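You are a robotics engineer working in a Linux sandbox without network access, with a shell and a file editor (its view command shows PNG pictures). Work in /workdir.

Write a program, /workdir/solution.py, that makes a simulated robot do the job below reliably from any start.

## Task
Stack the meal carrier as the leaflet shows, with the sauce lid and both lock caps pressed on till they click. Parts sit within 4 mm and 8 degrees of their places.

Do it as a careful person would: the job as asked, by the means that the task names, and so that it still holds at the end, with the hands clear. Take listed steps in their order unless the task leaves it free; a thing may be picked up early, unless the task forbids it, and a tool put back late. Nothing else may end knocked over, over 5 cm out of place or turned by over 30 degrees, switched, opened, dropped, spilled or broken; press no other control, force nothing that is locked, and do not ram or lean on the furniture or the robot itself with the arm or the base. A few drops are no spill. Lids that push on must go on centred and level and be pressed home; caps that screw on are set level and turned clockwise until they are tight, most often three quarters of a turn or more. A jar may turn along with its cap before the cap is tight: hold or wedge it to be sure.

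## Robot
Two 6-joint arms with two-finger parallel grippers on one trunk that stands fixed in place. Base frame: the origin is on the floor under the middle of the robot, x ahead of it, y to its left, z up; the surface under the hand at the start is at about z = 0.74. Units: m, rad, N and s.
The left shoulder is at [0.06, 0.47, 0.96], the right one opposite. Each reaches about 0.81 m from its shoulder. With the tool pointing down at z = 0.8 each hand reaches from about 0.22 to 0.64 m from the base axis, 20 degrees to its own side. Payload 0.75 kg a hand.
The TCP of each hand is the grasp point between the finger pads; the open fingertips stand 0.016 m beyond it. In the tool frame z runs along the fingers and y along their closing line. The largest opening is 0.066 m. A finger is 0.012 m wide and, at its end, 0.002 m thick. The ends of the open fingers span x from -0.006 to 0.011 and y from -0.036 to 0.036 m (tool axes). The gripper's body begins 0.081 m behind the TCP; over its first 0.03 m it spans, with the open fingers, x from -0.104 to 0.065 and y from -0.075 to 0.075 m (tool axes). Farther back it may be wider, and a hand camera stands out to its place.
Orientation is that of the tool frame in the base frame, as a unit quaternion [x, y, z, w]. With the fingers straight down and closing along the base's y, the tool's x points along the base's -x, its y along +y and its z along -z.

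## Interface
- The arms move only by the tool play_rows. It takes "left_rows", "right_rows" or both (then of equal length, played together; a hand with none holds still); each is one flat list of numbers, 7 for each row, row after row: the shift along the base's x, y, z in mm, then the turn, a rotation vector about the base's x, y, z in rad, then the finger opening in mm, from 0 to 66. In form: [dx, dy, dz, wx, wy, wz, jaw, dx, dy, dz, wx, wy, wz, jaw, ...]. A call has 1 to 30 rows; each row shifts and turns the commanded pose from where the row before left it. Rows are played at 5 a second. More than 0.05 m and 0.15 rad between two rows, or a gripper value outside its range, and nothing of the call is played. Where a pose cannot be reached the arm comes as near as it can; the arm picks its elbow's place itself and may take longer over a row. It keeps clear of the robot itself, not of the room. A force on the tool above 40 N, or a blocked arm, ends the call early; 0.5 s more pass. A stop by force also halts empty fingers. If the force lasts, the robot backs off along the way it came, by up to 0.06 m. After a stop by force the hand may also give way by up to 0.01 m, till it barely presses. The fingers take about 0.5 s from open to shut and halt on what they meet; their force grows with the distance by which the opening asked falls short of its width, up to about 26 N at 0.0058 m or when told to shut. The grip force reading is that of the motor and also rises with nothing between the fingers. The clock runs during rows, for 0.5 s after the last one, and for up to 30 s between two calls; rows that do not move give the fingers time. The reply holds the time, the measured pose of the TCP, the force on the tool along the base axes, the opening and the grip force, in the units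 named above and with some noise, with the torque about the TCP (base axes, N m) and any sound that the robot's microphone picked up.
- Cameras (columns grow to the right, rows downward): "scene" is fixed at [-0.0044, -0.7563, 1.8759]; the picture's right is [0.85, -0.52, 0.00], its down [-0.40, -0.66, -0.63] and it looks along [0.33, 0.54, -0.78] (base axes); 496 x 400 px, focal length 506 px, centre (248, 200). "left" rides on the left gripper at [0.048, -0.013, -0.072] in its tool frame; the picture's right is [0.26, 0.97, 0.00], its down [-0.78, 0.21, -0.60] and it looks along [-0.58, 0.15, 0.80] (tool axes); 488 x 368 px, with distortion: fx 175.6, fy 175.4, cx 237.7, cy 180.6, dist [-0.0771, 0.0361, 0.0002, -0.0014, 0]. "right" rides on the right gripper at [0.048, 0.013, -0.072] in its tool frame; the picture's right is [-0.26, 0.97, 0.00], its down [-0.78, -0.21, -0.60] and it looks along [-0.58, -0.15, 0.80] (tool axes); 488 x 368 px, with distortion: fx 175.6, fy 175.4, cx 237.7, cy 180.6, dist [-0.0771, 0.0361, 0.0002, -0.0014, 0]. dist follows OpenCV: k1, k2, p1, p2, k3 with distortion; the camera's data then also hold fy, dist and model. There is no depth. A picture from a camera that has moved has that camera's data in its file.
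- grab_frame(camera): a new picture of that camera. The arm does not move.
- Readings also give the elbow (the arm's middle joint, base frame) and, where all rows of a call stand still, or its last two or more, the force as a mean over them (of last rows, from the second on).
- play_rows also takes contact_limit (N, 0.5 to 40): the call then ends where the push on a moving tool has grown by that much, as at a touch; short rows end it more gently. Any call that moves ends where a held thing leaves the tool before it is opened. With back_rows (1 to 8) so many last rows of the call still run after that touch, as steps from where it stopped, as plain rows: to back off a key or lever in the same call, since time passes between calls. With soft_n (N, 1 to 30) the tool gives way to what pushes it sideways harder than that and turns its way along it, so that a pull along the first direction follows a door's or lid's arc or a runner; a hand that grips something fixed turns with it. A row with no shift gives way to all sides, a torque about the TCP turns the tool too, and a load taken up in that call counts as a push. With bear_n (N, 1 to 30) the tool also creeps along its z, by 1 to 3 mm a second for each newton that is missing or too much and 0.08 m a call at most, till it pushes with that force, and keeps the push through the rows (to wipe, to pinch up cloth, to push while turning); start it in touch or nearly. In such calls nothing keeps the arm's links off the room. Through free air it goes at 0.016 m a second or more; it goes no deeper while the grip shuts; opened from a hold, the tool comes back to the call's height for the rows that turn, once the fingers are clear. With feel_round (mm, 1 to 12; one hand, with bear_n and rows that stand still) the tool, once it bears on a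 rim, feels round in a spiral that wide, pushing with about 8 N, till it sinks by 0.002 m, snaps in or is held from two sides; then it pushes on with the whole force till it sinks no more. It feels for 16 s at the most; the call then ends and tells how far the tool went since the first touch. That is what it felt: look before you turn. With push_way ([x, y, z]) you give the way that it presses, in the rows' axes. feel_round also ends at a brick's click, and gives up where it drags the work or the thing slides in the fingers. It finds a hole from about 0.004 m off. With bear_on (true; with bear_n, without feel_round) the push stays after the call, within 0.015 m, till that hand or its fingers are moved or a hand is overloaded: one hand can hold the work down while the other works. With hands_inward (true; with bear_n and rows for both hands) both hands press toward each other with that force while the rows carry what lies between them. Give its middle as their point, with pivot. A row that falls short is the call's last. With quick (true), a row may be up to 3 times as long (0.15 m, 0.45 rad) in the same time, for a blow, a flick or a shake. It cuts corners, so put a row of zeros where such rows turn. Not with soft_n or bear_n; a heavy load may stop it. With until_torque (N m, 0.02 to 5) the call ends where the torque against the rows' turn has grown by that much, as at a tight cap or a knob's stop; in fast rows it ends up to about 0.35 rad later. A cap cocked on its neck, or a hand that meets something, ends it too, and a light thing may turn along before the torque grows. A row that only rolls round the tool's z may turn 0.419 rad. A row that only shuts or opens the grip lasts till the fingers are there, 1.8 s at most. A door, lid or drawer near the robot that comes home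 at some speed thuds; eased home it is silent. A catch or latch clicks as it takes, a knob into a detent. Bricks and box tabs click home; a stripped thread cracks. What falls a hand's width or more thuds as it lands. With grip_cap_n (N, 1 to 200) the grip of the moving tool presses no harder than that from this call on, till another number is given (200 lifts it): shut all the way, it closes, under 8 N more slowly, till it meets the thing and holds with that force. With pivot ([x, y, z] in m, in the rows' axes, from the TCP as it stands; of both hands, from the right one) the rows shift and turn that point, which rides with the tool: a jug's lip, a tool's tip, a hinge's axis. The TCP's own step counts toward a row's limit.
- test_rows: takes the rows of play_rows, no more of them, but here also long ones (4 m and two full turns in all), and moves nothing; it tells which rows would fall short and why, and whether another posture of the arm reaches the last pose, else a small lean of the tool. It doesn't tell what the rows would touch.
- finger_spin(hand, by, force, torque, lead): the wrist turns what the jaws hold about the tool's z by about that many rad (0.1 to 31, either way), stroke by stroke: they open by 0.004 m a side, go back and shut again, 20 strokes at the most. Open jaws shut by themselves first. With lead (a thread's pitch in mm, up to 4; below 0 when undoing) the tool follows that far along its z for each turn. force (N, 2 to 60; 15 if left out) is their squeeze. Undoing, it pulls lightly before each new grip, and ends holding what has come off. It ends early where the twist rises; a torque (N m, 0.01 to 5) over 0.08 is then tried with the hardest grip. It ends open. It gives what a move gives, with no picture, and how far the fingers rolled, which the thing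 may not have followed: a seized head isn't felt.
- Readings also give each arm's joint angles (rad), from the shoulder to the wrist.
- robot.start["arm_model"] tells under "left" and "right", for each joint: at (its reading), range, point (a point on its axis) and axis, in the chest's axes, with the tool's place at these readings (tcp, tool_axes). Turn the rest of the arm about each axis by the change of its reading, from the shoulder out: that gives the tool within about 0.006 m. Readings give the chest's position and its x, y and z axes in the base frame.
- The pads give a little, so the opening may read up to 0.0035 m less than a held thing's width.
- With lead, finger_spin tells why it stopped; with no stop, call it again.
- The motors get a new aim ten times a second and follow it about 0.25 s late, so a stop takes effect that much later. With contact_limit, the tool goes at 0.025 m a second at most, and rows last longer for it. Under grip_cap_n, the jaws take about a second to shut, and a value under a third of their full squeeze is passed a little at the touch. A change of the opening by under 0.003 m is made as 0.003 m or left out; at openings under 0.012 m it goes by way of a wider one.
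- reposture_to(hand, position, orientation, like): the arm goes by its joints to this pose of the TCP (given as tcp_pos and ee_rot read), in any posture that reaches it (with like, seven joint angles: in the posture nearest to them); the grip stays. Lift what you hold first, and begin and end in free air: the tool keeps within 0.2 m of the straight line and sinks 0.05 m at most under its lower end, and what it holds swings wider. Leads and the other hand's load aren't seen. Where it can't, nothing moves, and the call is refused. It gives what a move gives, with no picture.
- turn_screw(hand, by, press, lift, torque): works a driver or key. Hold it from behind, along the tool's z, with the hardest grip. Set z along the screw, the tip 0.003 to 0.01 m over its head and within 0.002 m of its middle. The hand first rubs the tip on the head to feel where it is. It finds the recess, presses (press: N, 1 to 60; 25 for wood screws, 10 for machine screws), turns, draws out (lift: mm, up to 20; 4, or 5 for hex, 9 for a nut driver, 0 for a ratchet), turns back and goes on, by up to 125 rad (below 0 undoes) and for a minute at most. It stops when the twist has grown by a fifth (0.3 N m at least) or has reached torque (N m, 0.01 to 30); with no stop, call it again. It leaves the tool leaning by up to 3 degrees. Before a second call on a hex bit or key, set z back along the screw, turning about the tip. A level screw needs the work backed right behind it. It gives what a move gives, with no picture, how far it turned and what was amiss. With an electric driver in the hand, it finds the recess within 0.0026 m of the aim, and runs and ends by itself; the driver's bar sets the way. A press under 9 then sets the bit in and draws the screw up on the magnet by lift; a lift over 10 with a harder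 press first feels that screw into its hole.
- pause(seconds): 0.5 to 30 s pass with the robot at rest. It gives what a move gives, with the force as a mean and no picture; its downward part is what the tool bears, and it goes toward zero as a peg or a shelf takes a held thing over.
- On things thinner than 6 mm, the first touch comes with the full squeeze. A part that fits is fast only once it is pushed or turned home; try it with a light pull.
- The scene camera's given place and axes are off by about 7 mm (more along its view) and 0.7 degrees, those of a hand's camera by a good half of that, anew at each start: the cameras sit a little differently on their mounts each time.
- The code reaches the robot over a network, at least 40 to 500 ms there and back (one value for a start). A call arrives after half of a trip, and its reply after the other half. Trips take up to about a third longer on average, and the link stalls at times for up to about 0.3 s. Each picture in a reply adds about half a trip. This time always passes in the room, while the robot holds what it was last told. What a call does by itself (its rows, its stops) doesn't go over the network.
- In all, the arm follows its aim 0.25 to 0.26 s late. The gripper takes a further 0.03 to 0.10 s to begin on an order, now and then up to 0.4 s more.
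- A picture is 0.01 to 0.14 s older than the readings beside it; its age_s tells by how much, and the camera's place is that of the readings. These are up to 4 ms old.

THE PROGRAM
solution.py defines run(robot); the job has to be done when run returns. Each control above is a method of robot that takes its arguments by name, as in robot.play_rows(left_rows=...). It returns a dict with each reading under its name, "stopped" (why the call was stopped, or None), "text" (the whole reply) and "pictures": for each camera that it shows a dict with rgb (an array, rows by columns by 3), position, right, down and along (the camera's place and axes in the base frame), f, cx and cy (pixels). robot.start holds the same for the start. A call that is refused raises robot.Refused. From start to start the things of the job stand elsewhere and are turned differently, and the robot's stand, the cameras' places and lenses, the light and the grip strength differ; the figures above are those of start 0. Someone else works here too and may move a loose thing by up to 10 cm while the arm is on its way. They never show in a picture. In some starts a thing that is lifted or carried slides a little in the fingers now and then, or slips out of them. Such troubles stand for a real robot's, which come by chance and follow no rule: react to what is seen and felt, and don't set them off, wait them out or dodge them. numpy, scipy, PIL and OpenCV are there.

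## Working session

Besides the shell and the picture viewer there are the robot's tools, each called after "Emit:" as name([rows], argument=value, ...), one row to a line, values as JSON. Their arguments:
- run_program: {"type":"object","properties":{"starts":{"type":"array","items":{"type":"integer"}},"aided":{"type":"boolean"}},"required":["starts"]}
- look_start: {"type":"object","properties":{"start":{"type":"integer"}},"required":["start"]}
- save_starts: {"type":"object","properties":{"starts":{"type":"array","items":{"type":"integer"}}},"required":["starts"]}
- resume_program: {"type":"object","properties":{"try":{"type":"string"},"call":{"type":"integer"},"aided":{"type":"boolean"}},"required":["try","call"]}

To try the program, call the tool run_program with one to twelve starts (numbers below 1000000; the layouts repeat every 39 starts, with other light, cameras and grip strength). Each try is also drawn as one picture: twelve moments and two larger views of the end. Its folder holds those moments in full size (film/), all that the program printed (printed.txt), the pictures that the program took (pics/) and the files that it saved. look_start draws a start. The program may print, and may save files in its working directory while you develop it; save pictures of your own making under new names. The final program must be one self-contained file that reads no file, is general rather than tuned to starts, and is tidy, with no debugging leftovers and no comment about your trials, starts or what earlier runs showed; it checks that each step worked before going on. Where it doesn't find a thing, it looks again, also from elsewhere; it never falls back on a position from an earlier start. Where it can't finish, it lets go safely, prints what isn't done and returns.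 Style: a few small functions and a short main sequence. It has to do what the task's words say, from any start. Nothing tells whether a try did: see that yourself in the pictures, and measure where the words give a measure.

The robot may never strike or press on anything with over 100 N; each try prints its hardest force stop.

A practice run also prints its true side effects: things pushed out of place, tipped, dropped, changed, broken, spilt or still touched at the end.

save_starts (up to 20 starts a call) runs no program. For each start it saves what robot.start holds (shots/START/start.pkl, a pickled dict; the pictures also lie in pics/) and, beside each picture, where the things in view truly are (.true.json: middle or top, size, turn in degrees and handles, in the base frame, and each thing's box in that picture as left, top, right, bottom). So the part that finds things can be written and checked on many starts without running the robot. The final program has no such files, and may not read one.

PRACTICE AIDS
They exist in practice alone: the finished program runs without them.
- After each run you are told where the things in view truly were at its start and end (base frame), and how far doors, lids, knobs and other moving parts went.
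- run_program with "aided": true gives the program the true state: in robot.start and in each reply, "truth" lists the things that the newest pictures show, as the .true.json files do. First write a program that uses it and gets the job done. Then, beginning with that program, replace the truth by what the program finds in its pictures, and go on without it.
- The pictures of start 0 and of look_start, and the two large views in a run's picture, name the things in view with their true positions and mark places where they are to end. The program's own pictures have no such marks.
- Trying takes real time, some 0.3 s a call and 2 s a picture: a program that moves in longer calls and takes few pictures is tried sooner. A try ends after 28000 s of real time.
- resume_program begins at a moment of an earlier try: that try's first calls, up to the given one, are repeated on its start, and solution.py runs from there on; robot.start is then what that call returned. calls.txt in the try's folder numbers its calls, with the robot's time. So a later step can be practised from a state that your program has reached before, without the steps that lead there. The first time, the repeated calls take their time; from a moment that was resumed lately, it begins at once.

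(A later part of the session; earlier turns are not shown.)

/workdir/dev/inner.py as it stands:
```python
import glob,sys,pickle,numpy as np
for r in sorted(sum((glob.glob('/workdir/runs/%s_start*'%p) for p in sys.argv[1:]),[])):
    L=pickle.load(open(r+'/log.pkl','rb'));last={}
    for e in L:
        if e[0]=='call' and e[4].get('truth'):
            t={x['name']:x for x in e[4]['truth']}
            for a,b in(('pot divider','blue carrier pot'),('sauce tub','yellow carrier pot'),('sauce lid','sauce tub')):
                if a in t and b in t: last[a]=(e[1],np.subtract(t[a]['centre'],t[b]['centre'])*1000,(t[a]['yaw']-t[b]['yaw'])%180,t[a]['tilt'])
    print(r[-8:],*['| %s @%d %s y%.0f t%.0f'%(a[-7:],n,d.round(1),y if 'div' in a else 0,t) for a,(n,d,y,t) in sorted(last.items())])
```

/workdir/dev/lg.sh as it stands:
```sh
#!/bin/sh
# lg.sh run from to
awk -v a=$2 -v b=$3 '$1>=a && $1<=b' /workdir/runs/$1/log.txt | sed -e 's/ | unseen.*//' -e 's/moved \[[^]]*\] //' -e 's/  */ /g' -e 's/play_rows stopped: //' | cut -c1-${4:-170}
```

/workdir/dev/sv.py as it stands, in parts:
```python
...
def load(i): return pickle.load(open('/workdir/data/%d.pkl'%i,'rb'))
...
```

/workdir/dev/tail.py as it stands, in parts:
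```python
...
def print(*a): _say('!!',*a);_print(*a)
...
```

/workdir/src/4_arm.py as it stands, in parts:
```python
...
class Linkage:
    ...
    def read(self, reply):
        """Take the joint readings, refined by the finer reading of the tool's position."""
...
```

Emit:
run_program(starts=[274,280,290,308,276,284,286,295,300], aided=true)

```text
start 274: the program ran to its end; ended at 1228 s after 649 calls; force stops 0; side effects: none; picture: runs/035_start274/film.png
truly, at the start (base frame, m): carrier frame middle [0.533, 0.036, 0.839], turned -172.0 degrees; blue carrier pot middle [0.386, 0.286, 0.767], turned 174.0 degrees; yellow carrier pot middle [0.592, 0.227, 0.767], turned 25.0 degrees; red carrier pot middle [0.528, 0.466, 0.767], turned 28.0 degrees; carrier lid middle [0.332, -0.136, 0.748], turned -92.0 degrees; carrier lid middle [0.607, -0.143, 0.748], turned -61.0 degrees; carrier lid middle [0.397, -0.35, 0.748], turned -103.0 degrees; pot divider middle [0.627, -0.326, 0.766], turned -89.0 degrees; sauce tub middle [0.588, -0.45, 0.754], turned 136.0 degrees; carrier handle middle [0.297, 0.056, 0.762], turned -100.0 degrees; sauce lid middle [0.377, -0.017, 0.745], turned 109.0 degrees; lock cap middle [0.557, -0.272, 0.759], turned -56.0 degrees; lock cap middle [0.678, -0.34, 0.749], turned -88.0 degrees; drying board middle [0.577, -0.327, 0.751], turned -89.0 degrees
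truly, at the end (base frame, m): carrier frame middle [0.31, 0.0, 0.839], turned -169.0 degrees; blue carrier pot middle [0.31, -0.001, 0.772], turned -169.0 degrees; yellow carrier pot middle [0.31, -0.001, 0.829], turned 11.0 degrees; red carrier pot middle [0.309, 0.0, 0.886], turned 11.0 degrees; carrier lid middle [0.309, 0.0, 0.908], turned 134.0 degrees; carrier lid middle [0.309, -0.001, 0.851], turned 41.0 degrees; carrier lid middle [0.311, -0.001, 0.794], turned -153.0 degrees; carrier handle middle [0.309, 0.0, 0.938], turned -169.0 degrees; lock cap middle [0.379, 0.013, 0.935], turned -81.0 degrees; lock cap middle [0.24, -0.014, 0.935], turned 143.0 degrees; white pizza box lid flap middle [0.45, -0.625, 0.741], turned to 0.0 degrees (shut 90.0, open 0.0); white pizza box left lid wing middle [0.354, -0.722, 0.741], turned to 0.0 degrees (shut 90.0, open 0.0); drying board middle [0.577, -0.327, 0.751], turned -89.0 degrees
truly, parts that move: white pizza box lid flap turns from 90 (shut) to 0 (open) degrees: 0 at the start, 0 to 0 on the way, 0 at the end; white pizza box left lid wing turns from 90 (shut) to 0 (open) degrees: 0 at the start, 0 to 0 on the way, 0 at the end; white pizza box right lid wing turns from 90 (shut) to 0 (open) degrees: 0 at the start, 0 to 0 on the way, 0 at the end; white pizza box lid turns from 90 (shut) to 0 (open) degrees: 0 at the start, 0 to 0 on the way, 0 at the end
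lid: it slipped out of the fingers
lock cap: it does not go in

start 280: the program ran to its end; ended at 889 s after 532 calls; force stops 0; side effects: none; picture: runs/035_start280/film.png
truly, at the start (base frame, m): carrier frame middle [0.547, -0.054, 0.839], turned 72.0 degrees; blue carrier pot middle [0.337, 0.145, 0.767], turned 83.0 degrees; yellow carrier pot middle [0.548, 0.151, 0.767], turned -101.0 degrees; red carrier pot middle [0.392, 0.338, 0.767], turned 175.0 degrees; carrier lid middle [0.342, -0.258, 0.748], turned -96.0 degrees; carrier lid middle [0.515, -0.255, 0.748], turned -3.0 degrees; carrier lid middle [0.357, -0.421, 0.748], turned 106.0 degrees; pot divider middle [0.585, -0.41, 0.766], turned -90.0 degrees; sauce tub middle [0.654, -0.413, 0.754], turned -16.0 degrees; carrier handle middle [0.357, -0.077, 0.762], turned -62.0 degrees; sauce lid middle [0.547, -0.54, 0.745], turned -16.0 degrees; lock cap middle [0.549, -0.409, 0.759], turned 87.0 degrees; lock cap middle [0.662, -0.321, 0.75], turned -112.0 degrees
truly, at the end (base frame, m): carrier frame middle [0.317, 0.01, 0.839], turned 161.0 degrees; blue carrier pot middle [0.317, 0.01, 0.772], turned 161.0 degrees; yellow carrier pot middle [0.316, 0.009, 0.829], turned 161.0 degrees; red carrier pot middle [0.318, 0.01, 0.886], turned -19.0 degrees; carrier lid middle [0.318, 0.01, 0.908], turned 34.0 degrees; carrier lid middle [0.317, 0.009, 0.851], turned 98.0 degrees; carrier lid middle [0.318, 0.011, 0.794], turned 72.0 degrees; carrier handle middle [0.317, 0.01, 0.938], turned -19.0 degrees; lock cap middle [0.384, -0.014, 0.935], turned 9.0 degrees; lock cap middle [0.25, 0.033, 0.935], turned -87.0 degrees; drying board middle [0.534, -0.41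, 0.751], turned -90.0 degrees
truly, parts that move: white pizza box lid flap turns from 90 (shut) to 0 (open) degrees: 0 at the start, 0 to 0 on the way, 0 at the end; white pizza box right lid wing turns from 90 (shut) to 0 (open) degrees: 0 at the start, 0 to 0 on the way, 0 at the end; white pizza box lid turns from 90 (shut) to 0 (open) degrees: 0 at the start, 0 to 0 on the way, 0 at the end; white pizza box left lid wing turns from 90 (shut) to 0 (open) degrees: 0 at the start, 0 to 0 on the way, 0 at the end

start 290: the program ran to its end; ended at 1184 s after 565 calls; force stops 0; side effects: none; picture: runs/035_start290/film.png
truly, at the start (base frame, m): carrier frame middle [0.563, -0.009, 0.839], turned -10.0 degrees; blue carrier pot middle [0.352, 0.2, 0.767], turned -91.0 degrees; yellow carrier pot middle [0.604, 0.204, 0.767], turned -73.0 degrees; red carrier pot middle [0.505, 0.406, 0.767], turned 27.0 degrees; carrier lid middle [0.366, -0.233, 0.748], turned -92.0 degrees; carrier lid middle [0.526, -0.202, 0.748], turned -96.0 degrees; carrier lid middle [0.359, -0.436, 0.748], turned 5.0 degrees; pot divider middle [0.585, -0.36, 0.766], turned -90.0 degrees; sauce tub middle [0.667, -0.158, 0.754], turned -131.0 degrees; carrier handle middle [0.343, 0.0, 0.762], turned -78.0 degrees; sauce lid middle [0.707, -0.373, 0.745], turned -135.0 degrees; lock cap middle [0.583, -0.505, 0.75], turned -12.0 degrees; lock cap middle [0.478, -0.455, 0.749], turned 1.0 degrees; drying board middle [0.535, -0.36, 0.751], turned -90.0 degrees
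truly, at the end (base frame, m): carrier frame middle [0.314, 0.0, 0.839], turned 1.0 degrees; blue carrier pot middle [0.315, -0.001, 0.772], turned 1.0 degrees; yellow carrier pot middle [0.315, 0.001, 0.829], turned -179.0 degrees; red carrier pot middle [0.314, -0.001, 0.886], turned 1.0 degrees; carrier lid middle [0.315, 0.0, 0.908], turned -167.0 degrees; carrier lid middle [0.314, 0.0, 0.794], turned -79.0 degrees; carrier lid middle [0.315, 0.002, 0.851], turned -83.0 degrees; carrier handle middle [0.314, 0.001, 0.938], turned 2.0 degrees; lock cap middle [0.385, 0.002, 0.935], turned 48.0 degrees; lock cap middle [0.243, -0.001, 0.935], turned 177.0 degrees; drying board middle [0.534, -0.36, 0.751], turned -90.0 degrees; white pizza box lid flap middle [0.45, -0.675, 0.741], turned to 0.0 degrees (shut 90.0, open 0.0)
truly, parts that move: white pizza box lid flap turns from 90 (shut) to 0 (open) degrees: 0 at the start, 0 to 0 on the way, 0 at the end; white pizza box right lid wing turns from 90 (shut) to 0 (open) degrees: 0 at the start, 0 to 0 on the way, 0 at the end; white pizza box lid turns from 90 (shut) to 0 (open) degrees: 0 at the start, 0 to 0 on the way, 0 at the end; white pizza box left lid wing turns from 90 (shut) to 0 (open) degrees: 0 at the start, 0 to 0 on the way, 0 at the end
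lid: it is not where it was

start 308: the program ran to its end; ended at 931 s after 560 calls; force stops 0; side effects: none; picture: runs/035_start308/film.png
truly, at the start (base frame, m): carrier frame middle [0.51, -0.01, 0.839], turned -90.0 degrees; blue carrier pot middle [0.424, 0.178, 0.767], turned -89.0 degrees; yellow carrier pot middle [0.614, 0.181, 0.767], turned 176.0 degrees; red carrier pot middle [0.544, 0.381, 0.767], turned -43.0 degrees; carrier lid middle [0.388, -0.178, 0.748], turned 89.0 degrees; carrier lid middle [0.611, -0.184, 0.748], turned -76.0 degrees; carrier lid middle [0.361, -0.439, 0.748], turned 174.0 degrees; pot divider middle [0.585, -0.36, 0.766], turned -90.0 degrees; sauce tub middle [0.516, -0.335, 0.763], turned 178.0 degrees; carrier handle middle [0.304, 0.016, 0.762], turned -84.0 degrees; sauce lid middle [0.685, -0.36, 0.745], turned 10.0 degrees; lock cap middle [0.526, -0.51, 0.75], turned 58.0 degrees; lock cap middle [0.527, -0.452, 0.749], turned -179.0 degrees; drying board middle [0.535, -0.36, 0.751], turned -90.0 degrees
truly, at the end (base frame, m): carrier frame middle [0.315, 0.01, 0.839], turned -15.0 degrees; blue carrier pot middle [0.316, 0.009, 0.772], turned -15.0 degrees; yellow carrier pot middle [0.316, 0.011, 0.829], turned 165.0 degrees; red carrier pot middle [0.315, 0.011, 0.886], turned 165.0 degrees; carrier lid middle [0.316, 0.011, 0.908], turned -167.0 degrees; carrier lid middle [0.316, 0.011, 0.851], turned -31.0 degrees; carrier lid middle [0.316, 0.009, 0.794], turned 69.0 degrees; carrier handle middle [0.316, 0.011, 0.938], turned -15.0 degrees; lock cap middle [0.384, -0.008, 0.935], turned -20.0 degrees; lock cap middle [0.247, 0.029, 0.935], turned -80.0 degrees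; drying board middle [0.535, -0.36, 0.751], turned -90.0 degrees; white pizza box lid flap middle [0.45, -0.675, 0.741], turned to 0.0 degrees (shut 90.0, open 0.0)
truly, parts that move: white pizza box lid flap turns from 90 (shut) to 0 (open) degrees: 0 at the start, 0 to 0 on the way, 0 at the end; white pizza box right lid wing turns from 90 (shut) to 0 (open) degrees: 0 at the start, 0 to 0 on the way, 0 at the end; white pizza box left lid wing turns from 90 (shut) to 0 (open) degrees: 0 at the start, 0 to 0 on the way, 0 at the end; white pizza box lid turns from 90 (shut) to 0 (open) degrees: 0 at the start, 0 to 0 on the way, 0 at the end

start 276: the program ran to its end; ended at 1020 s after 578 calls; force stops 0; side effects: none; picture: runs/035_start276/film.png
truly, at the start (base frame, m): carrier frame middle [0.489, 0.124, 0.839], turned -176.0 degrees; blue carrier pot middle [0.353, 0.352, 0.767], turned 59.0 degrees; yellow carrier pot middle [0.564, 0.359, 0.767], turned 93.0 degrees; red carrier pot middle [0.362, 0.541, 0.767], turned 169.0 degrees; carrier lid middle [0.351, -0.029, 0.748], turned -96.0 degrees; carrier lid middle [0.503, -0.021, 0.748], turned -89.0 degrees; carrier lid middle [0.317, -0.248, 0.748], turned -91.0 degrees; pot divider middle [0.538, -0.201, 0.766], turned -86.0 degrees; sauce tub middle [0.475, -0.122, 0.761], turned -87.0 degrees; carrier handle middle [0.317, 0.135, 0.762], turned -78.0 degrees; sauce lid middle [0.614, -0.062, 0.745], turned -37.0 degrees; lock cap middle [0.495, -0.386, 0.75], turned -64.0 degrees; lock cap middle [0.591, -0.336, 0.75], turned -97.0 degrees; drying board middle [0.488, -0.204, 0.751], turned -86.0 degrees
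truly, at the end (base frame, m): carrier frame middle [0.31, -0.008, 0.839], turned -146.0 degrees; blue carrier pot middle [0.31, -0.009, 0.772], turned -147.0 degrees; yellow carrier pot middle [0.31, -0.009, 0.829], turned 34.0 degrees; red carrier pot middle [0.31, -0.008, 0.886], turned -146.0 degrees; carrier lid middle [0.31, -0.009, 0.794], turned 74.0 degrees; carrier lid middle [0.31, -0.008, 0.908], turned 35.0 degrees; carrier lid middle [0.31, -0.009, 0.851], turned -146.0 degrees; carrier handle middle [0.31, -0.008, 0.938], turned 34.0 degrees; lock cap middle [0.369, 0.032, 0.935], turned -107.0 degrees; lock cap middle [0.251, -0.047, 0.935], turned -50.0 degrees; white pizza box lid flap middle [0.4, -0.525, 0.741], turned to 0.0 degrees (shut 90.0, open 0.0); white pizza box left lid wing middle [0.304, -0.622, 0.741], turned to 0.0 degrees (shut 90.0, open 0.0); white pizza box lid middle [0.4, -0.626, 0.741], turned to 0.0 degrees (shut 90.0, open 0.0); white pizza box right lid wing middle [0.495, -0.622, 0.741], turned to 0.0 degrees (shut 90.0, open 0.0); drying board middle [0.49, -0.204, 0.751], turned -86.0 degrees; white pizza box left back ear middle [0.294, -0.732, 0.741], turned to 0.0 degrees (shut 90.0, open 0.0)
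truly, parts that move: white pizza box lid flap turns from 90 (shut) to 0 (open) degrees: 0 at the start, 0 to 0 on the way, 0 at the end; white pizza box left lid wing turns from 90 (shut) to 0 (open) degrees: 0 at the start, 0 to 0 on the way, 0 at the end; white pizza box lid turns from 90 (shut) to 0 (open) degrees: 0 at the start, 0 to 0 on the way, 0 at the end; white pizza box right lid wing turns from 90 (shut) to 0 (open) degrees: 0 at the start, 0 to 0 on the way, 0 at the end; white pizza box left back ear turns from 90 (shut) to 0 (open) degrees: 0 at the start, 0 to 0 on the way, 0 at the end
sauce tub: it is not where it was

start 284: the program ran to its end; ended at 1220 s after 604 calls; force stops 0; side effects: none; picture: runs/035_start284/film.png
truly, at the start (base frame, m): carrier frame middle [0.604, 0.109, 0.839], turned -178.0 degrees; blue carrier pot middle [0.358, 0.287, 0.767], turned -104.0 degrees; yellow carrier pot middle [0.616, 0.306, 0.767], turned 18.0 degrees; red carrier pot middle [0.431, 0.484, 0.767], turned 169.0 degrees; carrier lid middle [0.372, -0.156, 0.748], turned -84.0 degrees; carrier lid middle [0.523, -0.088, 0.748], turned -89.0 degrees; carrier lid middle [0.358, -0.376, 0.748], turned 27.0 degrees; pot divider middle [0.585, -0.26, 0.766], turned -90.0 degrees; sauce tub middle [0.467, 0.044, 0.754], turned 116.0 degrees; carrier handle middle [0.37, 0.087, 0.762], turned -82.0 degrees; sauce lid middle [0.485, -0.34, 0.753], turned 104.0 degrees; lock cap middle [0.699, -0.193, 0.75], turned 36.0 degrees; lock cap middle [0.643, -0.129, 0.75], turned -108.0 degrees; drying board middle [0.535, -0.26, 0.751], turned -90.0 degrees
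truly, at the end (base frame, m): carrier frame middle [0.313, -0.002, 0.839], turned -160.0 degrees; blue carrier pot middle [0.313, -0.003, 0.772], turned 20.0 degrees; yellow carrier pot middle [0.314, -0.003, 0.829], turned 20.0 degrees; red carrier pot middle [0.313, -0.002, 0.886], turned -160.0 degrees; carrier lid middle [0.313, -0.002, 0.908], turned -107.0 degrees; carrier lid middle [0.314, -0.002, 0.851], turned -55.0 degrees; carrier lid middle [0.312, -0.003, 0.794], turned -43.0 degrees; carrier handle middle [0.313, -0.003, 0.938], turned 20.0 degrees; lock cap middle [0.246, -0.027, 0.935], turned 59.0 degrees; lock cap middle [0.38, 0.022, 0.935], turned -119.0 degrees; white pizza box lid flap middle [0.45, -0.575, 0.741], turned to 0.0 degrees (shut 90.0, open 0.0); white pizza box left lid wing middle [0.354, -0.672, 0.741], turned to 0.0 degrees (shut 90.0, open 0.0); white pizza box lid middle [0.45, -0.676, 0.741], turned to 0.0 degrees (shut 90.0, open 0.0); drying board middle [0.539, -0.258, 0.751], turned -88.0 degrees
truly, parts that move: white pizza box lid flap turns from 90 (shut) to 0 (open) degrees: 0 at the start, 0 to 0 on the way, 0 at the end; white pizza box left lid wing turns from 90 (shut) to 0 (open) degrees: 0 at the start, 0 to 0 on the way, 0 at the end; white pizza box lid turns from 90 (shut) to 0 (open) degrees: 0 at the start, 0 to 0 on the way, 0 at the end; white pizza box right lid wing turns from 90 (shut) to 0 (open) degrees: 0 at the start, 0 to 0 on the way, 0 at the end
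blue pot: it slipped out of the fingers
sauce lid: it is not where it was
handle: it slipped out of the fingers

start 286: the program ran to its end; ended at 1152 s after 627 calls; force stops 0; side effects: none; picture: runs/035_start286/film.png
truly, at the start (base frame, m): carrier frame middle [0.515, -0.005, 0.839], turned -16.0 degrees; blue carrier pot middle [0.386, 0.216, 0.767], turned -97.0 degrees; yellow carrier pot middle [0.585, 0.221, 0.767], turned 164.0 degrees; red carrier pot middle [0.469, 0.393, 0.767], turned 4.0 degrees; carrier lid middle [0.377, -0.181, 0.748], turned -90.0 degrees; carrier lid middle [0.55, -0.172, 0.748], turned -178.0 degrees; carrier lid middle [0.375, -0.319, 0.748], turned -2.0 degrees; pot divider middle [0.675, -0.334, 0.766], turned -91.0 degrees; sauce tub middle [0.622, -0.494, 0.754], turned 178.0 degrees; carrier handle middle [0.336, -0.018, 0.762], turned -82.0 degrees; sauce lid middle [0.656, -0.141, 0.745], turned 16.0 degrees; lock cap middle [0.454, -0.446, 0.75], turned 159.0 degrees; lock cap middle [0.315, -0.416, 0.75], turned -122.0 degrees; drying board middle [0.625, -0.333, 0.751], turned -91.0 degrees
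truly, at the end (base frame, m): carrier frame middle [0.323, 0.006, 0.839], turned -4.0 degrees; blue carrier pot middle [0.323, 0.005, 0.772], turned -4.0 degrees; yellow carrier pot middle [0.324, 0.005, 0.829], turned 176.0 degrees; red carrier pot middle [0.322, 0.006, 0.886], turned 176.0 degrees; carrier lid middle [0.323, 0.007, 0.908], turned -158.0 degrees; carrier lid middle [0.323, 0.004, 0.794], turned -77.0 degrees; carrier lid middle [0.323, 0.006, 0.851], turned -96.0 degrees; carrier handle middle [0.322, 0.006, 0.938], turned -3.0 degrees; lock cap middle [0.252, 0.01, 0.935], turned -84.0 degrees; lock cap middle [0.394, 0.001, 0.935], turned 54.0 degrees; white pizza box lid flap middle [0.45, -0.675, 0.741], turned to 0.0 degrees (shut 90.0, open 0.0)
truly, parts that move: white pizza box lid flap turns from 90 (shut) to 0 (open) degrees: 0 at the start, 0 to 0 on the way, 0 at the end; white pizza box right lid wing turns from 90 (shut) to 0 (open) degrees: 0 at the start, 0 to 0 on the way, 0 at the end; white pizza box left lid wing turns from 90 (shut) to 0 (open) degrees: 0 at the start, 0 to 0 on the way, 0 at the end; white pizza box lid turns from 90 (shut) to 0 (open) degrees: 0 at the start, 0 to 0 on the way, 0 at the end
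handle: there is no free way
handle: it slipped out of the fingers

start 295: the program ran to its end; ended at 932 s after 510 calls; force stops 0; side effects: none; picture: runs/035_start295/film.png
truly, at the start (base frame, m): carrier frame middle [0.486, 0.032, 0.839], turned -96.0 degrees; blue carrier pot middle [0.35, 0.232, 0.767], turned -87.0 degrees; yellow carrier pot middle [0.537, 0.26, 0.767], turned -90.0 degrees; red carrier pot middle [0.324, 0.436, 0.767], turned -142.0 degrees; carrier lid middle [0.296, -0.124, 0.748], turned -88.0 degrees; carrier lid middle [0.508, -0.139, 0.748], turned -84.0 degrees; carrier lid middle [0.292, -0.294, 0.748], turned -164.0 degrees; pot divider middle [0.535, -0.31, 0.766], turned -90.0 degrees; sauce tub middle [0.631, -0.224, 0.754], turned 62.0 degrees; carrier handle middle [0.339, 0.035, 0.762], turned -78.0 degrees; sauce lid middle [0.417, -0.256, 0.754], turned -92.0 degrees; lock cap middle [0.415, -0.088, 0.75], turned 97.0 degrees; lock cap middle [0.411, -0.378, 0.759], turned -123.0 degrees; drying board middle [0.485, -0.31, 0.751], turned -90.0 degrees
truly, at the end (base frame, m): carrier frame middle [0.318, 0.011, 0.839], turned -161.0 degrees; blue carrier pot middle [0.319, 0.011, 0.772], turned 19.0 degrees; yellow carrier pot middle [0.318, 0.012, 0.829], turned -161.0 degrees; red carrier pot middle [0.319, 0.011, 0.886], turned 19.0 degrees; carrier lid middle [0.319, 0.012, 0.908], turned -129.0 degrees; carrier lid middle [0.319, 0.011, 0.794], turned 40.0 degrees; carrier lid middle [0.318, 0.012, 0.851], turned 93.0 degrees; carrier handle middle [0.318, 0.011, 0.938], turned -161.0 degrees; lock cap middle [0.385, 0.034, 0.935], turned -5.0 degrees; lock cap middle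 [0.251, -0.012, 0.935], turned 14.0 degrees; white pizza box lid flap middle [0.4, -0.625, 0.741], turned to 0.0 degrees (shut 90.0, open 0.0); drying board middle [0.487, -0.307, 0.751], turned -91.0 degrees; white pizza box left lid wing middle [0.304, -0.722, 0.741], turned to 0.0 degrees (shut 90.0, open 0.0); white pizza box lid middle [0.4, -0.726, 0.741], turned to 0.0 degrees (shut 90.0, open 0.0)
truly, parts that move: white pizza box lid flap turns from 90 (shut) to 0 (open) degrees: 0 at the start, 0 to 0 on the way, 0 at the end; white pizza box left lid wing turns from 90 (shut) to 0 (open) degrees: 0 at the start, 0 to 0 on the way, 0 at the end; white pizza box right lid wing turns from 90 (shut) to 0 (open) degrees: 0 at the start, 0 to 0 on the way, 0 at the end; white pizza box lid turns from 90 (shut) to 0 (open) degrees: 0 at the start, 0 to 0 on the way, 0 at the end

start 300: the program ran to its end; ended at 817 s after 497 calls; force stops 0; side effects: none; picture: runs/035_start300/film.png
truly, at the start (base frame, m): carrier frame middle [0.446, -0.011, 0.839], turned 97.0 degrees; blue carrier pot middle [0.365, 0.18, 0.767], turned -90.0 degrees; yellow carrier pot middle [0.587, 0.228, 0.767], turned 167.0 degrees; red carrier pot middle [0.396, 0.372, 0.767], turned 78.0 degrees; carrier lid middle [0.353, -0.2, 0.748], turned -92.0 degrees; carrier lid middle [0.625, -0.034, 0.748], turned 74.0 degrees; carrier lid middle [0.411, -0.344, 0.748], turned -91.0 degrees; pot divider middle [0.703, -0.302, 0.766], turned -80.0 degrees; sauce tub middle [0.427, -0.452, 0.754], turned -109.0 degrees; carrier handle middle [0.304, -0.017, 0.762], turned -93.0 degrees; sauce lid middle [0.481, -0.221, 0.745], turned -129.0 degrees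; lock cap middle [0.613, -0.463, 0.75], turned 21.0 degrees; lock cap middle [0.605, -0.142, 0.75], turned -35.0 degrees; drying board middle [0.654, -0.31, 0.751], turned -80.0 degrees
truly, at the end (base frame, m): carrier frame middle [0.312, -0.004, 0.839], turned 26.0 degrees; blue carrier pot middle [0.311, -0.005, 0.772], turned 26.0 degrees; yellow carrier pot middle [0.311, -0.004, 0.829], turned -153.0 degrees; red carrier pot middle [0.313, -0.004, 0.886], turned -154.0 degrees; carrier lid middle [0.312, -0.003, 0.851], turned -124.0 degrees; carrier lid middle [0.313, -0.004, 0.908], turned 160.0 degrees; carrier lid middle [0.312, -0.005, 0.794], turned -124.0 degrees; carrier handle middle [0.312, -0.005, 0.938], turned 27.0 degrees; lock cap middle [0.375, 0.027, 0.935], turned 18.0 degrees; lock cap middle [0.248, -0.036, 0.935], turned -23.0 degrees; white pizza box lid flap middle [0.45, -0.675, 0.741], turned to 0.0 degrees (shut 90.0, open 0.0)
truly, parts that move: white pizza box lid flap turns from 90 (shut) to 0 (open) degrees: 0 at the start, 0 to 0 on the way, 0 at the end; white pizza box right lid wing turns from 90 (shut) to 0 (open) degrees: 0 at the start, 0 to 0 on the way, 0 at the end; white pizza box lid turns from 90 (shut) to 0 (open) degrees: 0 at the start, 0 to 0 on the way, 0 at the end; white pizza box left lid wing turns from 90 (shut) to 0 (open) degrees: 0 at the start, 0 to 0 on the way, 0 at the end
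```

```bash
cd /workdir; for s in 274 280 290 308 276 284 286 295 300; do echo $s $(grep -c snap runs/035_start$s/log.txt) $(python dev/inner.py 035_start$s 2>&1 | tail -1 | cut -c1-170); done; grep -n '!!' runs/035_start274/log.txt runs/035_start286/log.txt
```

```text
274 3
280 3
290 3
308 3
276 3
284 3
286 3
295 3
300 3
runs/035_start274/log.txt:238: 386  745.1 !! lid: it slipped out of the fingers
runs/035_start274/log.txt:354: 569 1053.3 !! lock cap: it does not go in
runs/035_start286/log.txt:28:  72  172.9 !! handle: there is no free way
runs/035_start286/log.txt:30:  74  186.7 !! handle: it slipped out of the fingers
```

```bash
cd /workdir; cat dev/inner.py; python dev/inner.py 035; dev/lg.sh 035_start274 510 615 190; echo; dev/lg.sh 035_start286 55 100 170
```

```text
import glob,sys,pickle,numpy as np
for r in sorted(sum((glob.glob('/workdir/runs/%s_start*'%p) for p in sys.argv[1:]),[])):
    L=pickle.load(open(r+'/log.pkl','rb'));last={}
    for e in L:
        if e[0]=='call' and e[4].get('truth'):
            t={x['name']:x for x in e[4]['truth']}
            for a,b in(('pot divider','blue carrier pot'),('sauce tub','yellow carrier pot'),('sauce lid','sauce tub')):
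                if a in t and b in t: last[a]=(e[1],np.subtract(t[a]['centre'],t[b]['centre'])*1000,(t[a]['yaw']-t[b]['yaw'])%180,t[a]['tilt'])
    print(r[-8:],*['| %s @%d %s y%.0f t%.0f'%(a[-7:],n,d.round(1),y if 'div' in a else 0,t) for a,(n,d,y,t) in sorted(last.items())])
start274 | divider @649 [ 0.  0. -7.] y90 t0 | uce lid @649 [ 0.  0. 13.] y0 t0 | uce tub @649 [ -1.   0. -10.] y0 t0
start276 | divider @578 [ 1.  0. -7.] y90 t0 | uce lid @578 [ 0.  0. 13.] y0 t0 | uce tub @578 [ -1.   0. -10.] y0 t0
start280 | divider @532 [ 1.  1. -7.] y90 t0 | uce lid @532 [ 0.  0. 13.] y0 t0 | uce tub @532 [  0.   0. -10.] y0 t0
start284 | divider @604 [-1.  1. -7.] y90 t0 | uce lid @358 [ 0.  0. 13.] y0 t0 | uce tub @358 [  1.   0. -10.] y0 t0
start286 | divider @627 [ 0. -1. -7.] y90 t0 | uce lid @627 [ 0.  0. 13.] y0 t0 | uce tub @627 [ -1.   0. -10.] y0 t0
start290 | divider @565 [ 0.  0. -7.] y90 t0 | uce lid @565 [ 0.  0. 13.] y0 t0 | uce tub @565 [  1.   0. -10.] y0 t0
start295 | divider @510 [ 0.  0. -7.] y90 t0 | uce lid @510 [ 0.  0. 13.] y0 t0 | uce tub @510 [  0.  -1. -10.] y0 t0
start300 | divider @497 [ 1.  0. -7.] y90 t0 | uce lid @497 [ 0.  0. 13.] y0 t0 | uce tub @497 [  1.   1. -10.] y0 t0
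start308 | divider @560 [ 0.  1. -7.] y90 t0 | uce lid @560 [ 0.  0. 13.] y0 t0 | uce tub @560 [  1.   0. -10.] y0 t0
 512 972.8 look r q0.31 w21 lock cap err[-2.3 -5.0 2.6] y0.0 t0/75 true[248 -8] foot936 | q0.38 frame err[-3.1 -2.5 -0.2] y0.1 t0/0 true[320 -2] foot740
 513 972.8 look l q0.28 w44 lock cap err[-2.2 -5.0 2.6] y0.0 t0/75 true[248 -8] foot936 | q0.51 frame err[-3.0 -2.6 -0.2] y0.1 t0/0 true[320 -2] foot740
 517 979.4 home [0.7 0.1 2.0] [0.0 0.4 0.4]
 519 983.4 press 2 [5.5 -6.6 -9.9] [-1.5 0.4 -1.3]
 520 983.4 look r q0.34 w21 lock cap err[-2.5 -4.8 2.1] y0.0 t1/74 true[243 -2] foot929 | q0.41 frame err[-1.9 -3.5 -0.2] y-0.3 t0/0 true[319 -1] foot740
 521 983.4 look l q0.22 w43 lock cap err[-0.7 -5.8 3.0] y0.0 t1/74 true[241 -1] foot928 | q0.49 frame err[-2.2 -3.5 -0.2] y-0.2 t0/0 true[319 -1] foot740
 523 987.9 look r q0.32 w21 lock cap err[-2.4 -4.4 2.5] y0.0 t0/75 true[250 -11] foot938 | q0.39 frame err[-1.6 -2.8 -0.2] y-0.4 t0/0 true[318 -2] foot740
 524 987.9 look l q0.21 w44 lock cap err[-2.7 -4.4 1.3] y0.0 t0/74 true[250 -11] foot938 | q0.50 frame err[-2.0 -2.9 -0.2] y-0.3 t0/0 true[318 -2] foot740
 527 993.3 home [0.1 0.7 -1.2] [0.3 -0.4 0.0]
 529 997.9 press 2 [6.5 -8.5 -10.1] [-1.8 0.0 -0.9]
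 530 997.9 look r q0.33 w20 lock cap err[-2.1 -5.1 2.0] y0.0 t2/74 true[242 -1] foot930 | q0.45 frame err[-1.8 -2.7 -0.2] y0.4 t0/0 true[317 -2] foot740
 531 997.9 look l q0.28 w43 lock cap err[-1.5 -5.0 1.9] y0.0 t2/74 true[241 -1] foot929 | q0.43 frame err[-2.5 -2.5 -0.2] y0.5 t0/0 true[317 -2] foot740
 533 1002.3 look r q0.34 w20 lock cap err[-2.5 -3.9 2.1] y0.0 t1/75 true[249 -9] foot939 | q0.43 frame err[-1.9 -1.8 -0.2] y-0.6 t0/0 true[316 -3] foot740
 534 1002.3 look l q0.23 w43 lock cap err[-2.9 -3.9 1.9] y0.0 t1/75 true[249 -9] foot939 | q0.45 frame err[-2.4 -1.9 -0.2] y-0.5 t0/0 true[316 -3] foot740
 536 1006.4 home [0.3 -0.4 -0.3] [0.3 -0.2 0.1]
 538 1011.1 press 2 [-2.9 -6.1 -14.5] [-1.8 0.7 -0.1]
 539 1011.1 look r q0.37 w20 lock cap err[-2.4 -3.4 1.5] y0.0 t2/74 true[252 -5] foot934 | q0.41 frame err[-1.8 -2.7 -0.2] y-0.1 t0/0 true[314 -2] foot740
 540 1011.1 look l q0.37 w42 lock cap err[0.7 1.1 10.1] y0.0 t7/75 true[251 -7] foot922 | q0.25 frame err[2.2 -4.7 -0.2] y-5.1 t0/0 true[310 0] foot740
 542 1015.6 look r q0.36 w23 lock cap err[4.2 -2.0 -0.8] y0.0 t0/66 true[242 -9] foot943 | q0.16 frame err[1.1 -4.6 -0.2] y-5.1 t0/0 true[310 0] foot740
 543 1015.6 look l q0.15 w45 lock cap err[4.2 -2.0 -0.8] y0.0 t0/66 true[242 -9] foot943 | q0.28 frame err[1.1 -4.6 -0.2] y-5.1 t0/0 true[310 0] foot740
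 549 1024.5 home [0.2 -0.2 -2.1] [0.2 -0.4 -0.3]
 551 1029.0 press 2 [7.1 -4.3 -2.0] [-0.6 -0.5 -0.8]
 552 1029.0 look r q0.35 w22 lock cap err[4.5 -1.9 -0.9] y0.0 t1/67 true[229 -6] foot924 | q0.18 frame err[0.9 -4.4 -0.2] y-5.0 t0/0 true[310 0] foot740
 553 1029.0 look l q0.17 w38 lock cap err[4.5 -0.9 0.1] y0.0 t1/67 true[229 -7] foot923 | q0.27 frame err[0.9 -4.4 -0.2] y-5.0 t0/0 true[310 0] foot740
 555 1033.4 look r q0.41 w21 lock cap err[4.2 -1.7 -0.8] y0.0 t1/67 true[239 -9] foot942 | q0.16 frame err[1.3 -4.3 -0.1] y-5.0 t0/0 true[309 0] foot740
 556 1033.4 look l q0.09 w44 lock cap err[4.2 -1.7 -0.8] y0.0 t1/67 true[239 -9] foot942 | q0.29 frame err[1.3 -4.3 -0.1] y-5.0 t0/0 true[309 0] foot740
 557 1036.3 home [-0.0 0.2 -1.4] [-0.1 -0.1 0.0]
 559 1040.9 press 2 [5.4 -4.8 -5.5] [-1.0 -0.0 -0.7]
 560 1040.9 look r q0.33 w21 lock cap err[3.4 -1.7 -0.6] y0.0 t1/68 true[233 -5] foot927 | q0.17 frame err[1.3 -4.1 -0.1] y-4.7 t0/0 true[309 0] foot740
 561 1040.9 look l q0.16 w42 lock cap err[4.4 -1.7 -0.6] y0.0 t1/68 true[232 -5] foot927 | q0.26 frame err[0.3 -4.1 -0.1] y-4.7 t0/0 true[310 0] foot740
 563 1045.4 look r q0.39 w21 lock cap err[3.3 -1.5 -0.8] y0.0 t2/68 true[235 -12] foot939 | q0.19 frame err[-0.0 -3.9 -0.1] y-4.7 t0/0 true[310 0] foot740
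 564 1045.4 look l q0.09 w41 lock cap err[3.3 -1.5 -0.8] y0.0 t2/68 true[235 -12] foot939 | q0.26 frame err[-0.0 -3.9 -0.1] y-4.7 t0/0 true[310 0] foot740
 565 1048.6 home [0.0 0.0 -1.7] [-0.9 -0.1 -0.2]
 567 1053.3 press 2 [6.3 -4.5 -1.8] [-0.3 -0.5 -0.5]
 568 1053.3 look r q0.46 w21 lock cap err[3.7 -0.6 -0.3] y0.0 t1/70 true[229 -7] foot924 | q0.18 frame err[-0.1 -3.7 -0.1] y-4.6 t0/0 true[310 0] foot740
 569 1053.3 look l q0.21 w36 lock cap err[3.7 -0.6 -0.3] y0.0 t1/70 true[229 -7] foot924 | q0.27 frame err[-0.1 -3.7 -0.1] y-4.6 t0/0 true[310 0] foot740
 569 1053.3 !! lock cap: it does not go in
 572 1062.2 look r q0.58 w22 lock cap err[-5.5 -0.1 -2.4] y0.0 t6/71 true[380 -214] foot775
 574 1067.6 press 1 [0.0 0.7 0.9] [0.2 0.1 -0.6]
 574 1067.6 release
 577 1071.2 look r q0.45 w42 lock cap err[-5.3 -2.7 1.5] y0.0 t0/89 true[373 -218] foot736
 577 1071.2 find lock cap
 582 1084.3 search lock cap 0.55 [374 -229 750] t90 0.44 [239 -212 750] t90
 582 1084.3 STACK lock cap
 582 1084.3 find lock cap
 586 1095.1 search lock cap 0.53 [374 -231 750] t90 0.14 [494 -251 759] t90
 586 1095.1 aside lock cap
 586 1095.1 pick lock cap right tilt 28
 588 1112.0 look r q0.65 w32 lock cap err[-3.3 -2.5 -1.1] y0.0 t89/89 true[373 -218] foot736
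 590 1115.2 look r q0.69 w41 lock cap err[-3.7 -2.6 -0.6] y0.0 t89/89 true[373 -218] foot736
 592 1118.1 look r q0.63 w41 lock cap err[-3.8 -2.6 -0.1] y0.0 t89/89 true[373 -218] foot736
 593 1119.9 home [1.3 0.3 -3.6] [0.5 0.0 -0.8]
 594 1121.5 width 18.3
 596 1123.5 look r q0.79 w19 lock cap err[-3.2 -2.7 -0.9] y0.0 t89/88 true[377 -220] foot773
 598 1129.3 look r q0.57 w26 lock cap err[-3.1 -3.2 -0.6] y0.0 t17/15 true[414 -215] foot776
 600 1134.8 press 1 [-0.8 0.7 0.6] [-0.4 0.0 0.7]
 600 1134.8 release
 603 1138.5 look r q0.37 w33 lock cap err[-4.4 -1.3 3.2] y0.0 t16/0 true[412 -213] foot740
 603 1138.5 find lock cap
 607 1151.0 search lock cap 0.56 [409 -215 740] t0 0.34 [250 -133 750] t90
 607 1151.0 pick lock cap right tilt 15
 609 1161.6 look r q0.65 w43 lock cap err[-4.1 -2.4 0.4] y0.0 t0/0 true[412 -213] foot740
 611 1164.9 look r q0.75 w54 lock cap err[-4.2 -2.0 0.3] y0.0 t0/0 true[412 -213] foot740
 613 1167.8 look r q0.78 w58 lock cap err[-4.3 -1.7 0.3] y0.0 t0/0 true[412 -213] foot740
 614 1169.6 home [0.6 0.8 0.8] [0.0 -0.4 -0.1]
 615 1171.3 width 18.3

 56 136.4 search sauce tub 0.25 [620 -502 740] t0
 61 151.8 search sauce tub 0.41 [619 -502 740] t0
 61 151.8 survey leaflet [815 24 740] | blue pot [387 212 740] | yellow pot [587 216 740] | red pot [471 390 740] | lid [549 -178 740] | lid [372 -325 740] | lid [374 -18
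 61 151.8 STACK blue pot
 61 151.8 aside handle
 61 151.8 pick handle left tilt 15
 64 163.4 look l q0.57 w120 handle err[-0.8 -4.0 0.0] y-0.1 t0/0 true[336 -18] foot740
 66 166.0 look l q0.61 w79 handle err[-0.7 -4.0 0.0] y-0.2 t0/0 true[336 -18] foot740
 68 168.3 look l q0.76 w45 handle err[-0.7 -4.0 0.1] y-0.2 t0/0 true[336 -18] foot740
 69 169.7 home [-0.8 -0.3 0.3] [-0.3 -0.1 -0.0]
 70 171.1 width 16.7
 72 172.9 look l q0.67 w31 handle err[-0.2 -4.1 -0.3] y0.2 t0/0 true[334 -16] foot775
 72 172.9 !! handle: there is no free way
 74 186.7 * stopped in row 5 (left hand): the held thing left the tool; the commanded pose is now the measured one heard: thud 
 74 186.7 !! handle: it slipped out of the fingers
 76 189.9 find handle
 80 199.4 search handle 0.24 [377 16 752] t96
 85 217.3 search handle 0.28 [379 15 752] t96
```

```bash
cd /workdir; grep -E 'survey|search lock' runs/035_start274/log.txt | head -5 | cut -c1-700; dev/lg.sh 035_start274 478 512 190
```

```text
  38   64.9   search lock cap 0.39 [554 -277 749] t0 0.31 [673 -345 740] t0
  38   64.9   search lock cap 0.31 [673 -345 740] t0 0.23 [272 -7 750] t90
  38   64.9 survey leaflet [817 30 740] | blue pot [382 284 740] | yellow pot [590 225 740] | red pot [526 465 740] | lid [394 -354 740] | lid [604 -146 740] | lid [328 -140 740] | frame [530 33 740] | board [574 -331 740] | divider [624 -330 749] | handle [294 53 740] | sauce tub [585 -454 740] | sauce lid [373 -20 740] | lock cap [555 -276 749] | lock cap [674 -346 740]
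 582 1084.3   search lock cap 0.55 [374 -229 750] t90 0.44 [239 -212 750] t90
 586 1095.1   search lock cap 0.53 [374 -231 750] t90 0.14 [494 -251 759] t90
 479 915.6 home [-0.4 -0.1 -2.3] [-0.1 -0.0 0.1]
 481 919.8 press 2 [0.8 0.2 -1.5] [0.3 -0.4 0.2]
 482 919.8 look r q0.73 w28 lock cap err[-2.9 -3.0 -0.3] y0.0 t1/1 true[390 7] foot926
 483 919.8 look l q0.32 w35 lock cap err[-2.8 -3.1 -0.2] y0.0 t1/1 true[390 7] foot926 | q0.44 frame err[-3.3 -2.7 -0.2] y-0.0 t0/0 true[320 -2] foot740
 484 923.7 press 7 [0.2 0.1 -1.1] [-0.1 -1.0 0.2]
 485 925.9 * None heard: snap 
 485 925.9 press 10 [0.0 -0.3 0.1] [-0.1 -1.0 0.2]
 486 928.1 press 0 [0.1 -0.4 0.0] [0.3 -0.3 0.2]
 486 928.1 release
 489 931.8 look r q0.61 w42 lock cap err[-2.5 -2.8 0.5] y0.0 t0/0 true[390 7] foot925
 490 931.8 look l q0.43 w43 lock cap err[-2.5 -2.8 0.5] y0.0 t0/0 true[390 7] foot925 | q0.47 frame err[-3.4 -2.6 -0.2] y-0.0 t0/0 true[320 -2] foot740
 490 931.8 STACK lock cap
 490 931.8 pick lock cap right tilt 25
 493 940.7 look r q0.47 w45 lock cap err[-4.1 -5.0 1.5] y0.0 t0/89 true[678 -340] foot736
 495 944.0 look r q0.51 w52 lock cap err[-4.0 -4.9 1.5] y0.0 t0/89 true[678 -340] foot736
 497 947.0 look r q0.37 w53 lock cap err[-3.9 -4.9 1.4] y0.0 t0/89 true[678 -340] foot736
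 500 951.2 home [1.1 -0.7 -0.1] [0.1 -0.4 -0.2]
 501 952.8 width 17.5
 503 954.8 look r q0.64 w26 lock cap err[-2.9 -4.7 0.7] y0.0 t3/88 true[680 -340] foot773
 505 959.4 look l unseen lock cap err[-2.8 -4.5 0.4] y0.0 t3/88 true[681 -340] foot776 | q0.52 frame err[-3.4 -2.5 -0.2] y0.0 t0/0 true[320 -2] foot740
 508 967.1 look r q0.63 w25 lock cap err[-2.6 -3.2 0.7] y0.0 t0/90 true[248 -11] foot955 | q0.45 frame err[-3.2 -2.5 -0.2] y0.1 t0/0 true[320 -2] foot740
 509 967.1 look l q0.42 w49 lock cap err[-1.7 -4.2 2.6] y0.0 t16/90 true[248 -11] foot955 | q0.54 frame err[-3.1 -2.6 -0.2] y0.1 t0/0 true[320 -2] foot740
 512 972.8 look r q0.31 w21 lock cap err[-2.3 -5.0 2.6] y0.0 t0/75 true[248 -8] foot936 | q0.38 frame err[-3.1 -2.5 -0.2] y0.1 t0/0 true[320 -2] foot740
```

```bash
cd /workdir; cat > /tmp/capst.py <<'E'
import glob,re,pickle,numpy as np
rows=[]
for r in sorted(glob.glob('runs/02[5-9]_*')+glob.glob('runs/03*')):
    try: T=open(r+'/log.txt').read().split('\n');L=pickle.load(open(r+'/log.pkl','rb'))
    except Exception: continue
    truth={e[1]:e[4]['truth'] for e in L if e[0]=='call' and e[4].get('truth')}
    sv=True
    for l in T:
        if ' survey ' in l: sv=False
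        m=re.match(r'\s*(\d+)\s+\S+\s+search lock cap (\S+) \[(\S+) (\S+) (\S+)\] t(\d+)',l)
        if m:
            n=int(m[1]);p=np.array([int(m[3]),int(m[4])])/1000
            c=[t for k in sorted(truth) if n-(38 if n==38 else 4)<=k<=n for t in truth[k] if t['name']=='lock cap' and np.hypot(*(t['centre'][:2]-p))<.025]
            rows.append((r[5:],n,'S' if n==38 else 'F',float(m[2]),int(m[6]),c[-1]['tilt'] if c else None))
import collections
cl=lambda t:None if t is None else 'up' if t<45 else 'lie' if t<135 else 'down'
for k,v in sorted(collections.Counter((r[2],cl(r[4]),cl(r[5])) for r in rows).items(),key=str): print(k,v,np.percentile([r[3] for r in rows if (r[2],cl(r[4]),cl(r[5]))==k],[0,10,50,90,100]).round(2))
print([r for r in rows if cl(r[4])!=cl(r[5])])
E
python /tmp/capst.py
```

```text
('F', 'down', 'down') 6 [0.43 0.48 0.56 0.75 0.75]
('F', 'lie', 'lie') 52 [0.27 0.38 0.47 0.58 0.6 ]
('F', 'lie', 'up') 4 [0.32 0.35 0.47 0.57 0.59]
('F', 'lie', None) 8 [0.26 0.34 0.46 0.54 0.6 ]
('F', 'up', 'down') 4 [0.5  0.5  0.5  0.53 0.54]
('F', 'up', 'up') 26 [0.3  0.38 0.5  0.62 0.65]
('F', 'up', None) 2 [0.17 0.2  0.3  0.4  0.42]
('S', 'lie', 'lie') 5 [0.26 0.28 0.33 0.42 0.44]
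('S', 'lie', 'up') 1 [0.29 0.29 0.29 0.29 0.29]
('S', 'lie', None) 1 [0.21 0.21 0.21 0.21 0.21]
('S', 'up', 'lie') 2 [0.24 0.25 0.28 0.3  0.31]
('S', 'up', 'up') 115 [0.25 0.33 0.4  0.49 0.55]
[('028_start18', 38, 'S', 0.29, 90, 0), ('028_start22', 596, 'F', 0.54, 0, 180), ('028_start22', 672, 'F', 0.5, 0, 180), ('028_start22', 749, 'F', 0.51, 0, 180), ('028_start22', 826, 'F', 0.5, 0, 180), ('032_start152', 38, 'S', 0.21, 90, None), ('032_start152', 503, 'F', 0.6, 90, None), ('032_start152', 507, 'F', 0.46, 90, None), ('032_start152', 511, 'F', 0.32, 90, 0), ('034_start234', 213, 'F', 0.38, 90, None), ('034_start235', 38, 'S', 0.24, 0, 89), ('034_start235', 257, 'F', 0.46, 90, None), ('034_start235', 261, 'F', 0.51, 90, None), ('034_start235', 268, 'F', 0.42, 90, None), ('034_start235', 272, 'F', 0.46, 90, None), ('034_start235', 276, 'F', 0.26, 90, None), ('034_start240', 179, 'F', 0.59, 90, 0), ('034_start243', 203, 'F', 0.17, 30, None), ('034_start250', 161, 'F', 0.52, 90, 0), ('034_start250', 165, 'F', 0.42, 34, None), ('034_start250', 173, 'F', 0.42, 90, 0), ('035_start274', 38, 'S', 0.31, 0, 89)]
```

```bash
cd /workdir; dev/lg.sh 034_start240 165 200 150; echo; dev/lg.sh 034_start250 150 190 150; echo;  dev/lg.sh 032_start152 495 530 150; echo; dev/lg.sh 034_start235 245 290 150
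```

```text
 165 310.6 look r q0.63 w45 lock cap err[-3.5 -7.0 0.5] y0.0 t0/0 true[461 -371] foot740
 167 314.0 look r q0.65 w52 lock cap err[-3.4 -7.0 0.4] y0.0 t0/0 true[461 -371] foot740
 169 316.5 look r q0.57 w57 lock cap err[-3.4 -7.0 0.3] y0.0 t0/0 true[461 -371] foot740
 170 318.0 home [-0.1 -0.1 0.8] [0.2 -0.1 0.1]
 171 319.5 width 18.8
 173 321.4 look r q0.60 w25 lock cap err[-2.7 -6.7 -0.3] y0.0 t0/0 true[460 -371] foot780
 175 324.4 !! lock cap: dropped on purpose
 175 324.4 find lock cap
 179 334.1 search lock cap 0.59 [424 -269 750] t90 0.20 [322 -244 749] t47
 183 349.6 search lock cap 0.50 [434 -262 740] t0 0.26 [605 -90 755] t18
 183 349.6 RIGHTED lock cap
 183 349.6 aside sauce tub
 183 349.6 pick sauce tub right tilt 0
 185 360.3 look r q0.77 w99 sauce tub err[-3.1 -7.6 0.2] y0.0 t0/0 true[548 -484] foot740
 187 363.3 look r q0.77 w105 sauce tub err[-3.2 -7.9 0.2] y0.0 t0/0 true[548 -484] foot740
 189 365.8 look r q0.70 w109 sauce tub err[-3.4 -7.8 0.2] y0.0 t0/0 true[548 -484] foot740
 190 367.3 home [0.4 -0.1 -0.5] [-0.2 -0.3 0.2]
 191 368.8 width 38.4
 193 370.7 look r q0.71 w75 sauce tub err[-3.5 -7.5 0.7] y0.0 t1/0 true[547 -485] foot778
 195 374.1 !! sauce tub: dropped on purpose
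 195 374.1 find sauce tub
 199 383.5 search sauce tub 0.58 [504 -467 740] t0 0.21 [377 -282 747] t26

 150 278.3 look r q0.58 w56 lock cap err[-1.3 -5.4 0.3] y0.0 t0/0 true[476 -363] foot749
 152 280.8 home [0.5 -1.0 -0.1] [-0.1 -0.8 0.1]
 153 282.2 width 18.5
 155 284.1 look r q0.70 w24 lock cap err[-1.7 -5.3 -0.5] y0.0 t0/0 true[478 -362] foot789
 157 287.8 !! lock cap: dropped on purpose
 157 287.8 find lock cap
 161 294.1 search lock cap 0.52 [527 -395 759] t90 0.50 [610 -430 759] t90
 165 310.3 search lock cap 0.42 [350 -257 751] t34 0.29 [525 -275 738] t33
 169 325.1 search lock cap 0.61 [536 -393 749] t0 0.50 [612 -429 759] t90
 169 325.1 find lock cap
 173 337.4 search lock cap 0.42 [546 -405 750] t90 0.36 [595 -419 759] t90
 177 356.5 search lock cap 0.29 [593 -419 759] t90 0.15 [576 -262 751] t25
 177 356.5 aside lock cap
 177 356.5 pick lock cap right tilt 1
 180 380.9 look r q0.46 w34 lock cap err[0.4 -6.8 -0.5] y0.0 t91/89 true[603 -417] foot745
 182 383.8 look r q0.53 w41 lock cap err[0.2 -6.6 -0.7] y0.0 t91/89 true[603 -417] foot745
 184 386.2 look r q0.58 w47 lock cap err[0.2 -6.6 -0.6] y0.0 t91/89 true[603 -417] foot745
 185 387.6 home [0.1 -0.7 0.0] [-0.2 -0.1 0.1]
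 186 389.0 width 17.5
 188 390.9 look r q0.48 w22 lock cap err[-0.3 -6.7 -0.5] y0.0 t92/88 true[604 -416] foot782
 190 395.3 look r q0.67 w21 lock cap err[-1.7 -5.3 -1.4] y0.0 t89/91 true[463 -124] foot776

 497 852.8 look r q0.52 w44 lock cap err[3.9 -5.9 0.8] y0.0 t0/0 true[243 32] foot925 | q0.32 frame err[4.1 -6.7 -0.2] y0.2 t0/0 true[310 8] foot740
 498 852.8 look l q0.30 w43 lock cap err[4.0 -5.9 0.8] y0.0 t0/0 true[243 32] foot925 | q0.48 frame err[4.2 -6.7 -0.2] y0.1 t0/0 true[310 8] foot740
 498 852.8 STACK lock cap
 498 852.8 find lock cap
 503 865.2 search lock cap 0.60 [247 130 750] t90 0.16 [272 65 750] t90
 507 875.8 search lock cap 0.46 [251 -47 750] t90 0.12 [307 64 914] t25
 511 889.1 search lock cap 0.32 [228 29 750] t90 0.27 [280 48 750] t90
 530 946.3 search lock cap 0.27 [529 -472 750] t90 0.14 [247 -173 750] t90

 246 505.4 look r q0.45 w24 lock cap err[-1.0 -9.7 -1.8] y0.0 t90/88 true[576 -533] foot777
 248 511.5 look r q0.61 w25 lock cap err[0.0 -6.8 -1.9] y0.0 t16/15 true[319 -254] foot781
 250 516.6 press 1 [0.4 0.8 1.9] [-0.3 -0.2 0.0]
 250 516.6 release
 253 519.9 look r q0.39 w46 lock cap err[-1.8 -4.8 3.1] y0.0 t16/0 true[316 -258] foot740
 253 519.9 find lock cap
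 257 526.4 search lock cap 0.46 [222 -238 750] t90 0.40 [315 -264 740] t0
 261 537.4 search lock cap 0.51 [221 -231 750] t90 0.50 [247 -200 750] t90
 261 537.4 aside lock cap
 261 537.4 pick lock cap right tilt 25
 263 550.1 look r q0.06 w34 lock cap err[-89.0 36.1 -1.0] y0.0 t90/0 true[316 -258] foot740
 264 551.5 !! lock cap: it is not where it was
 264 551.5 find lock cap
 268 557.8 search lock cap 0.42 [266 -40 757] t90 0.29 [248 -174 750] t90
 272 573.7 search lock cap 0.46 [222 -36 750] t90 0.38 [330 -143 743] t20
 276 589.3 search lock cap 0.26 [246 -130 750] t90 0.25 [277 -36 748] t0
```

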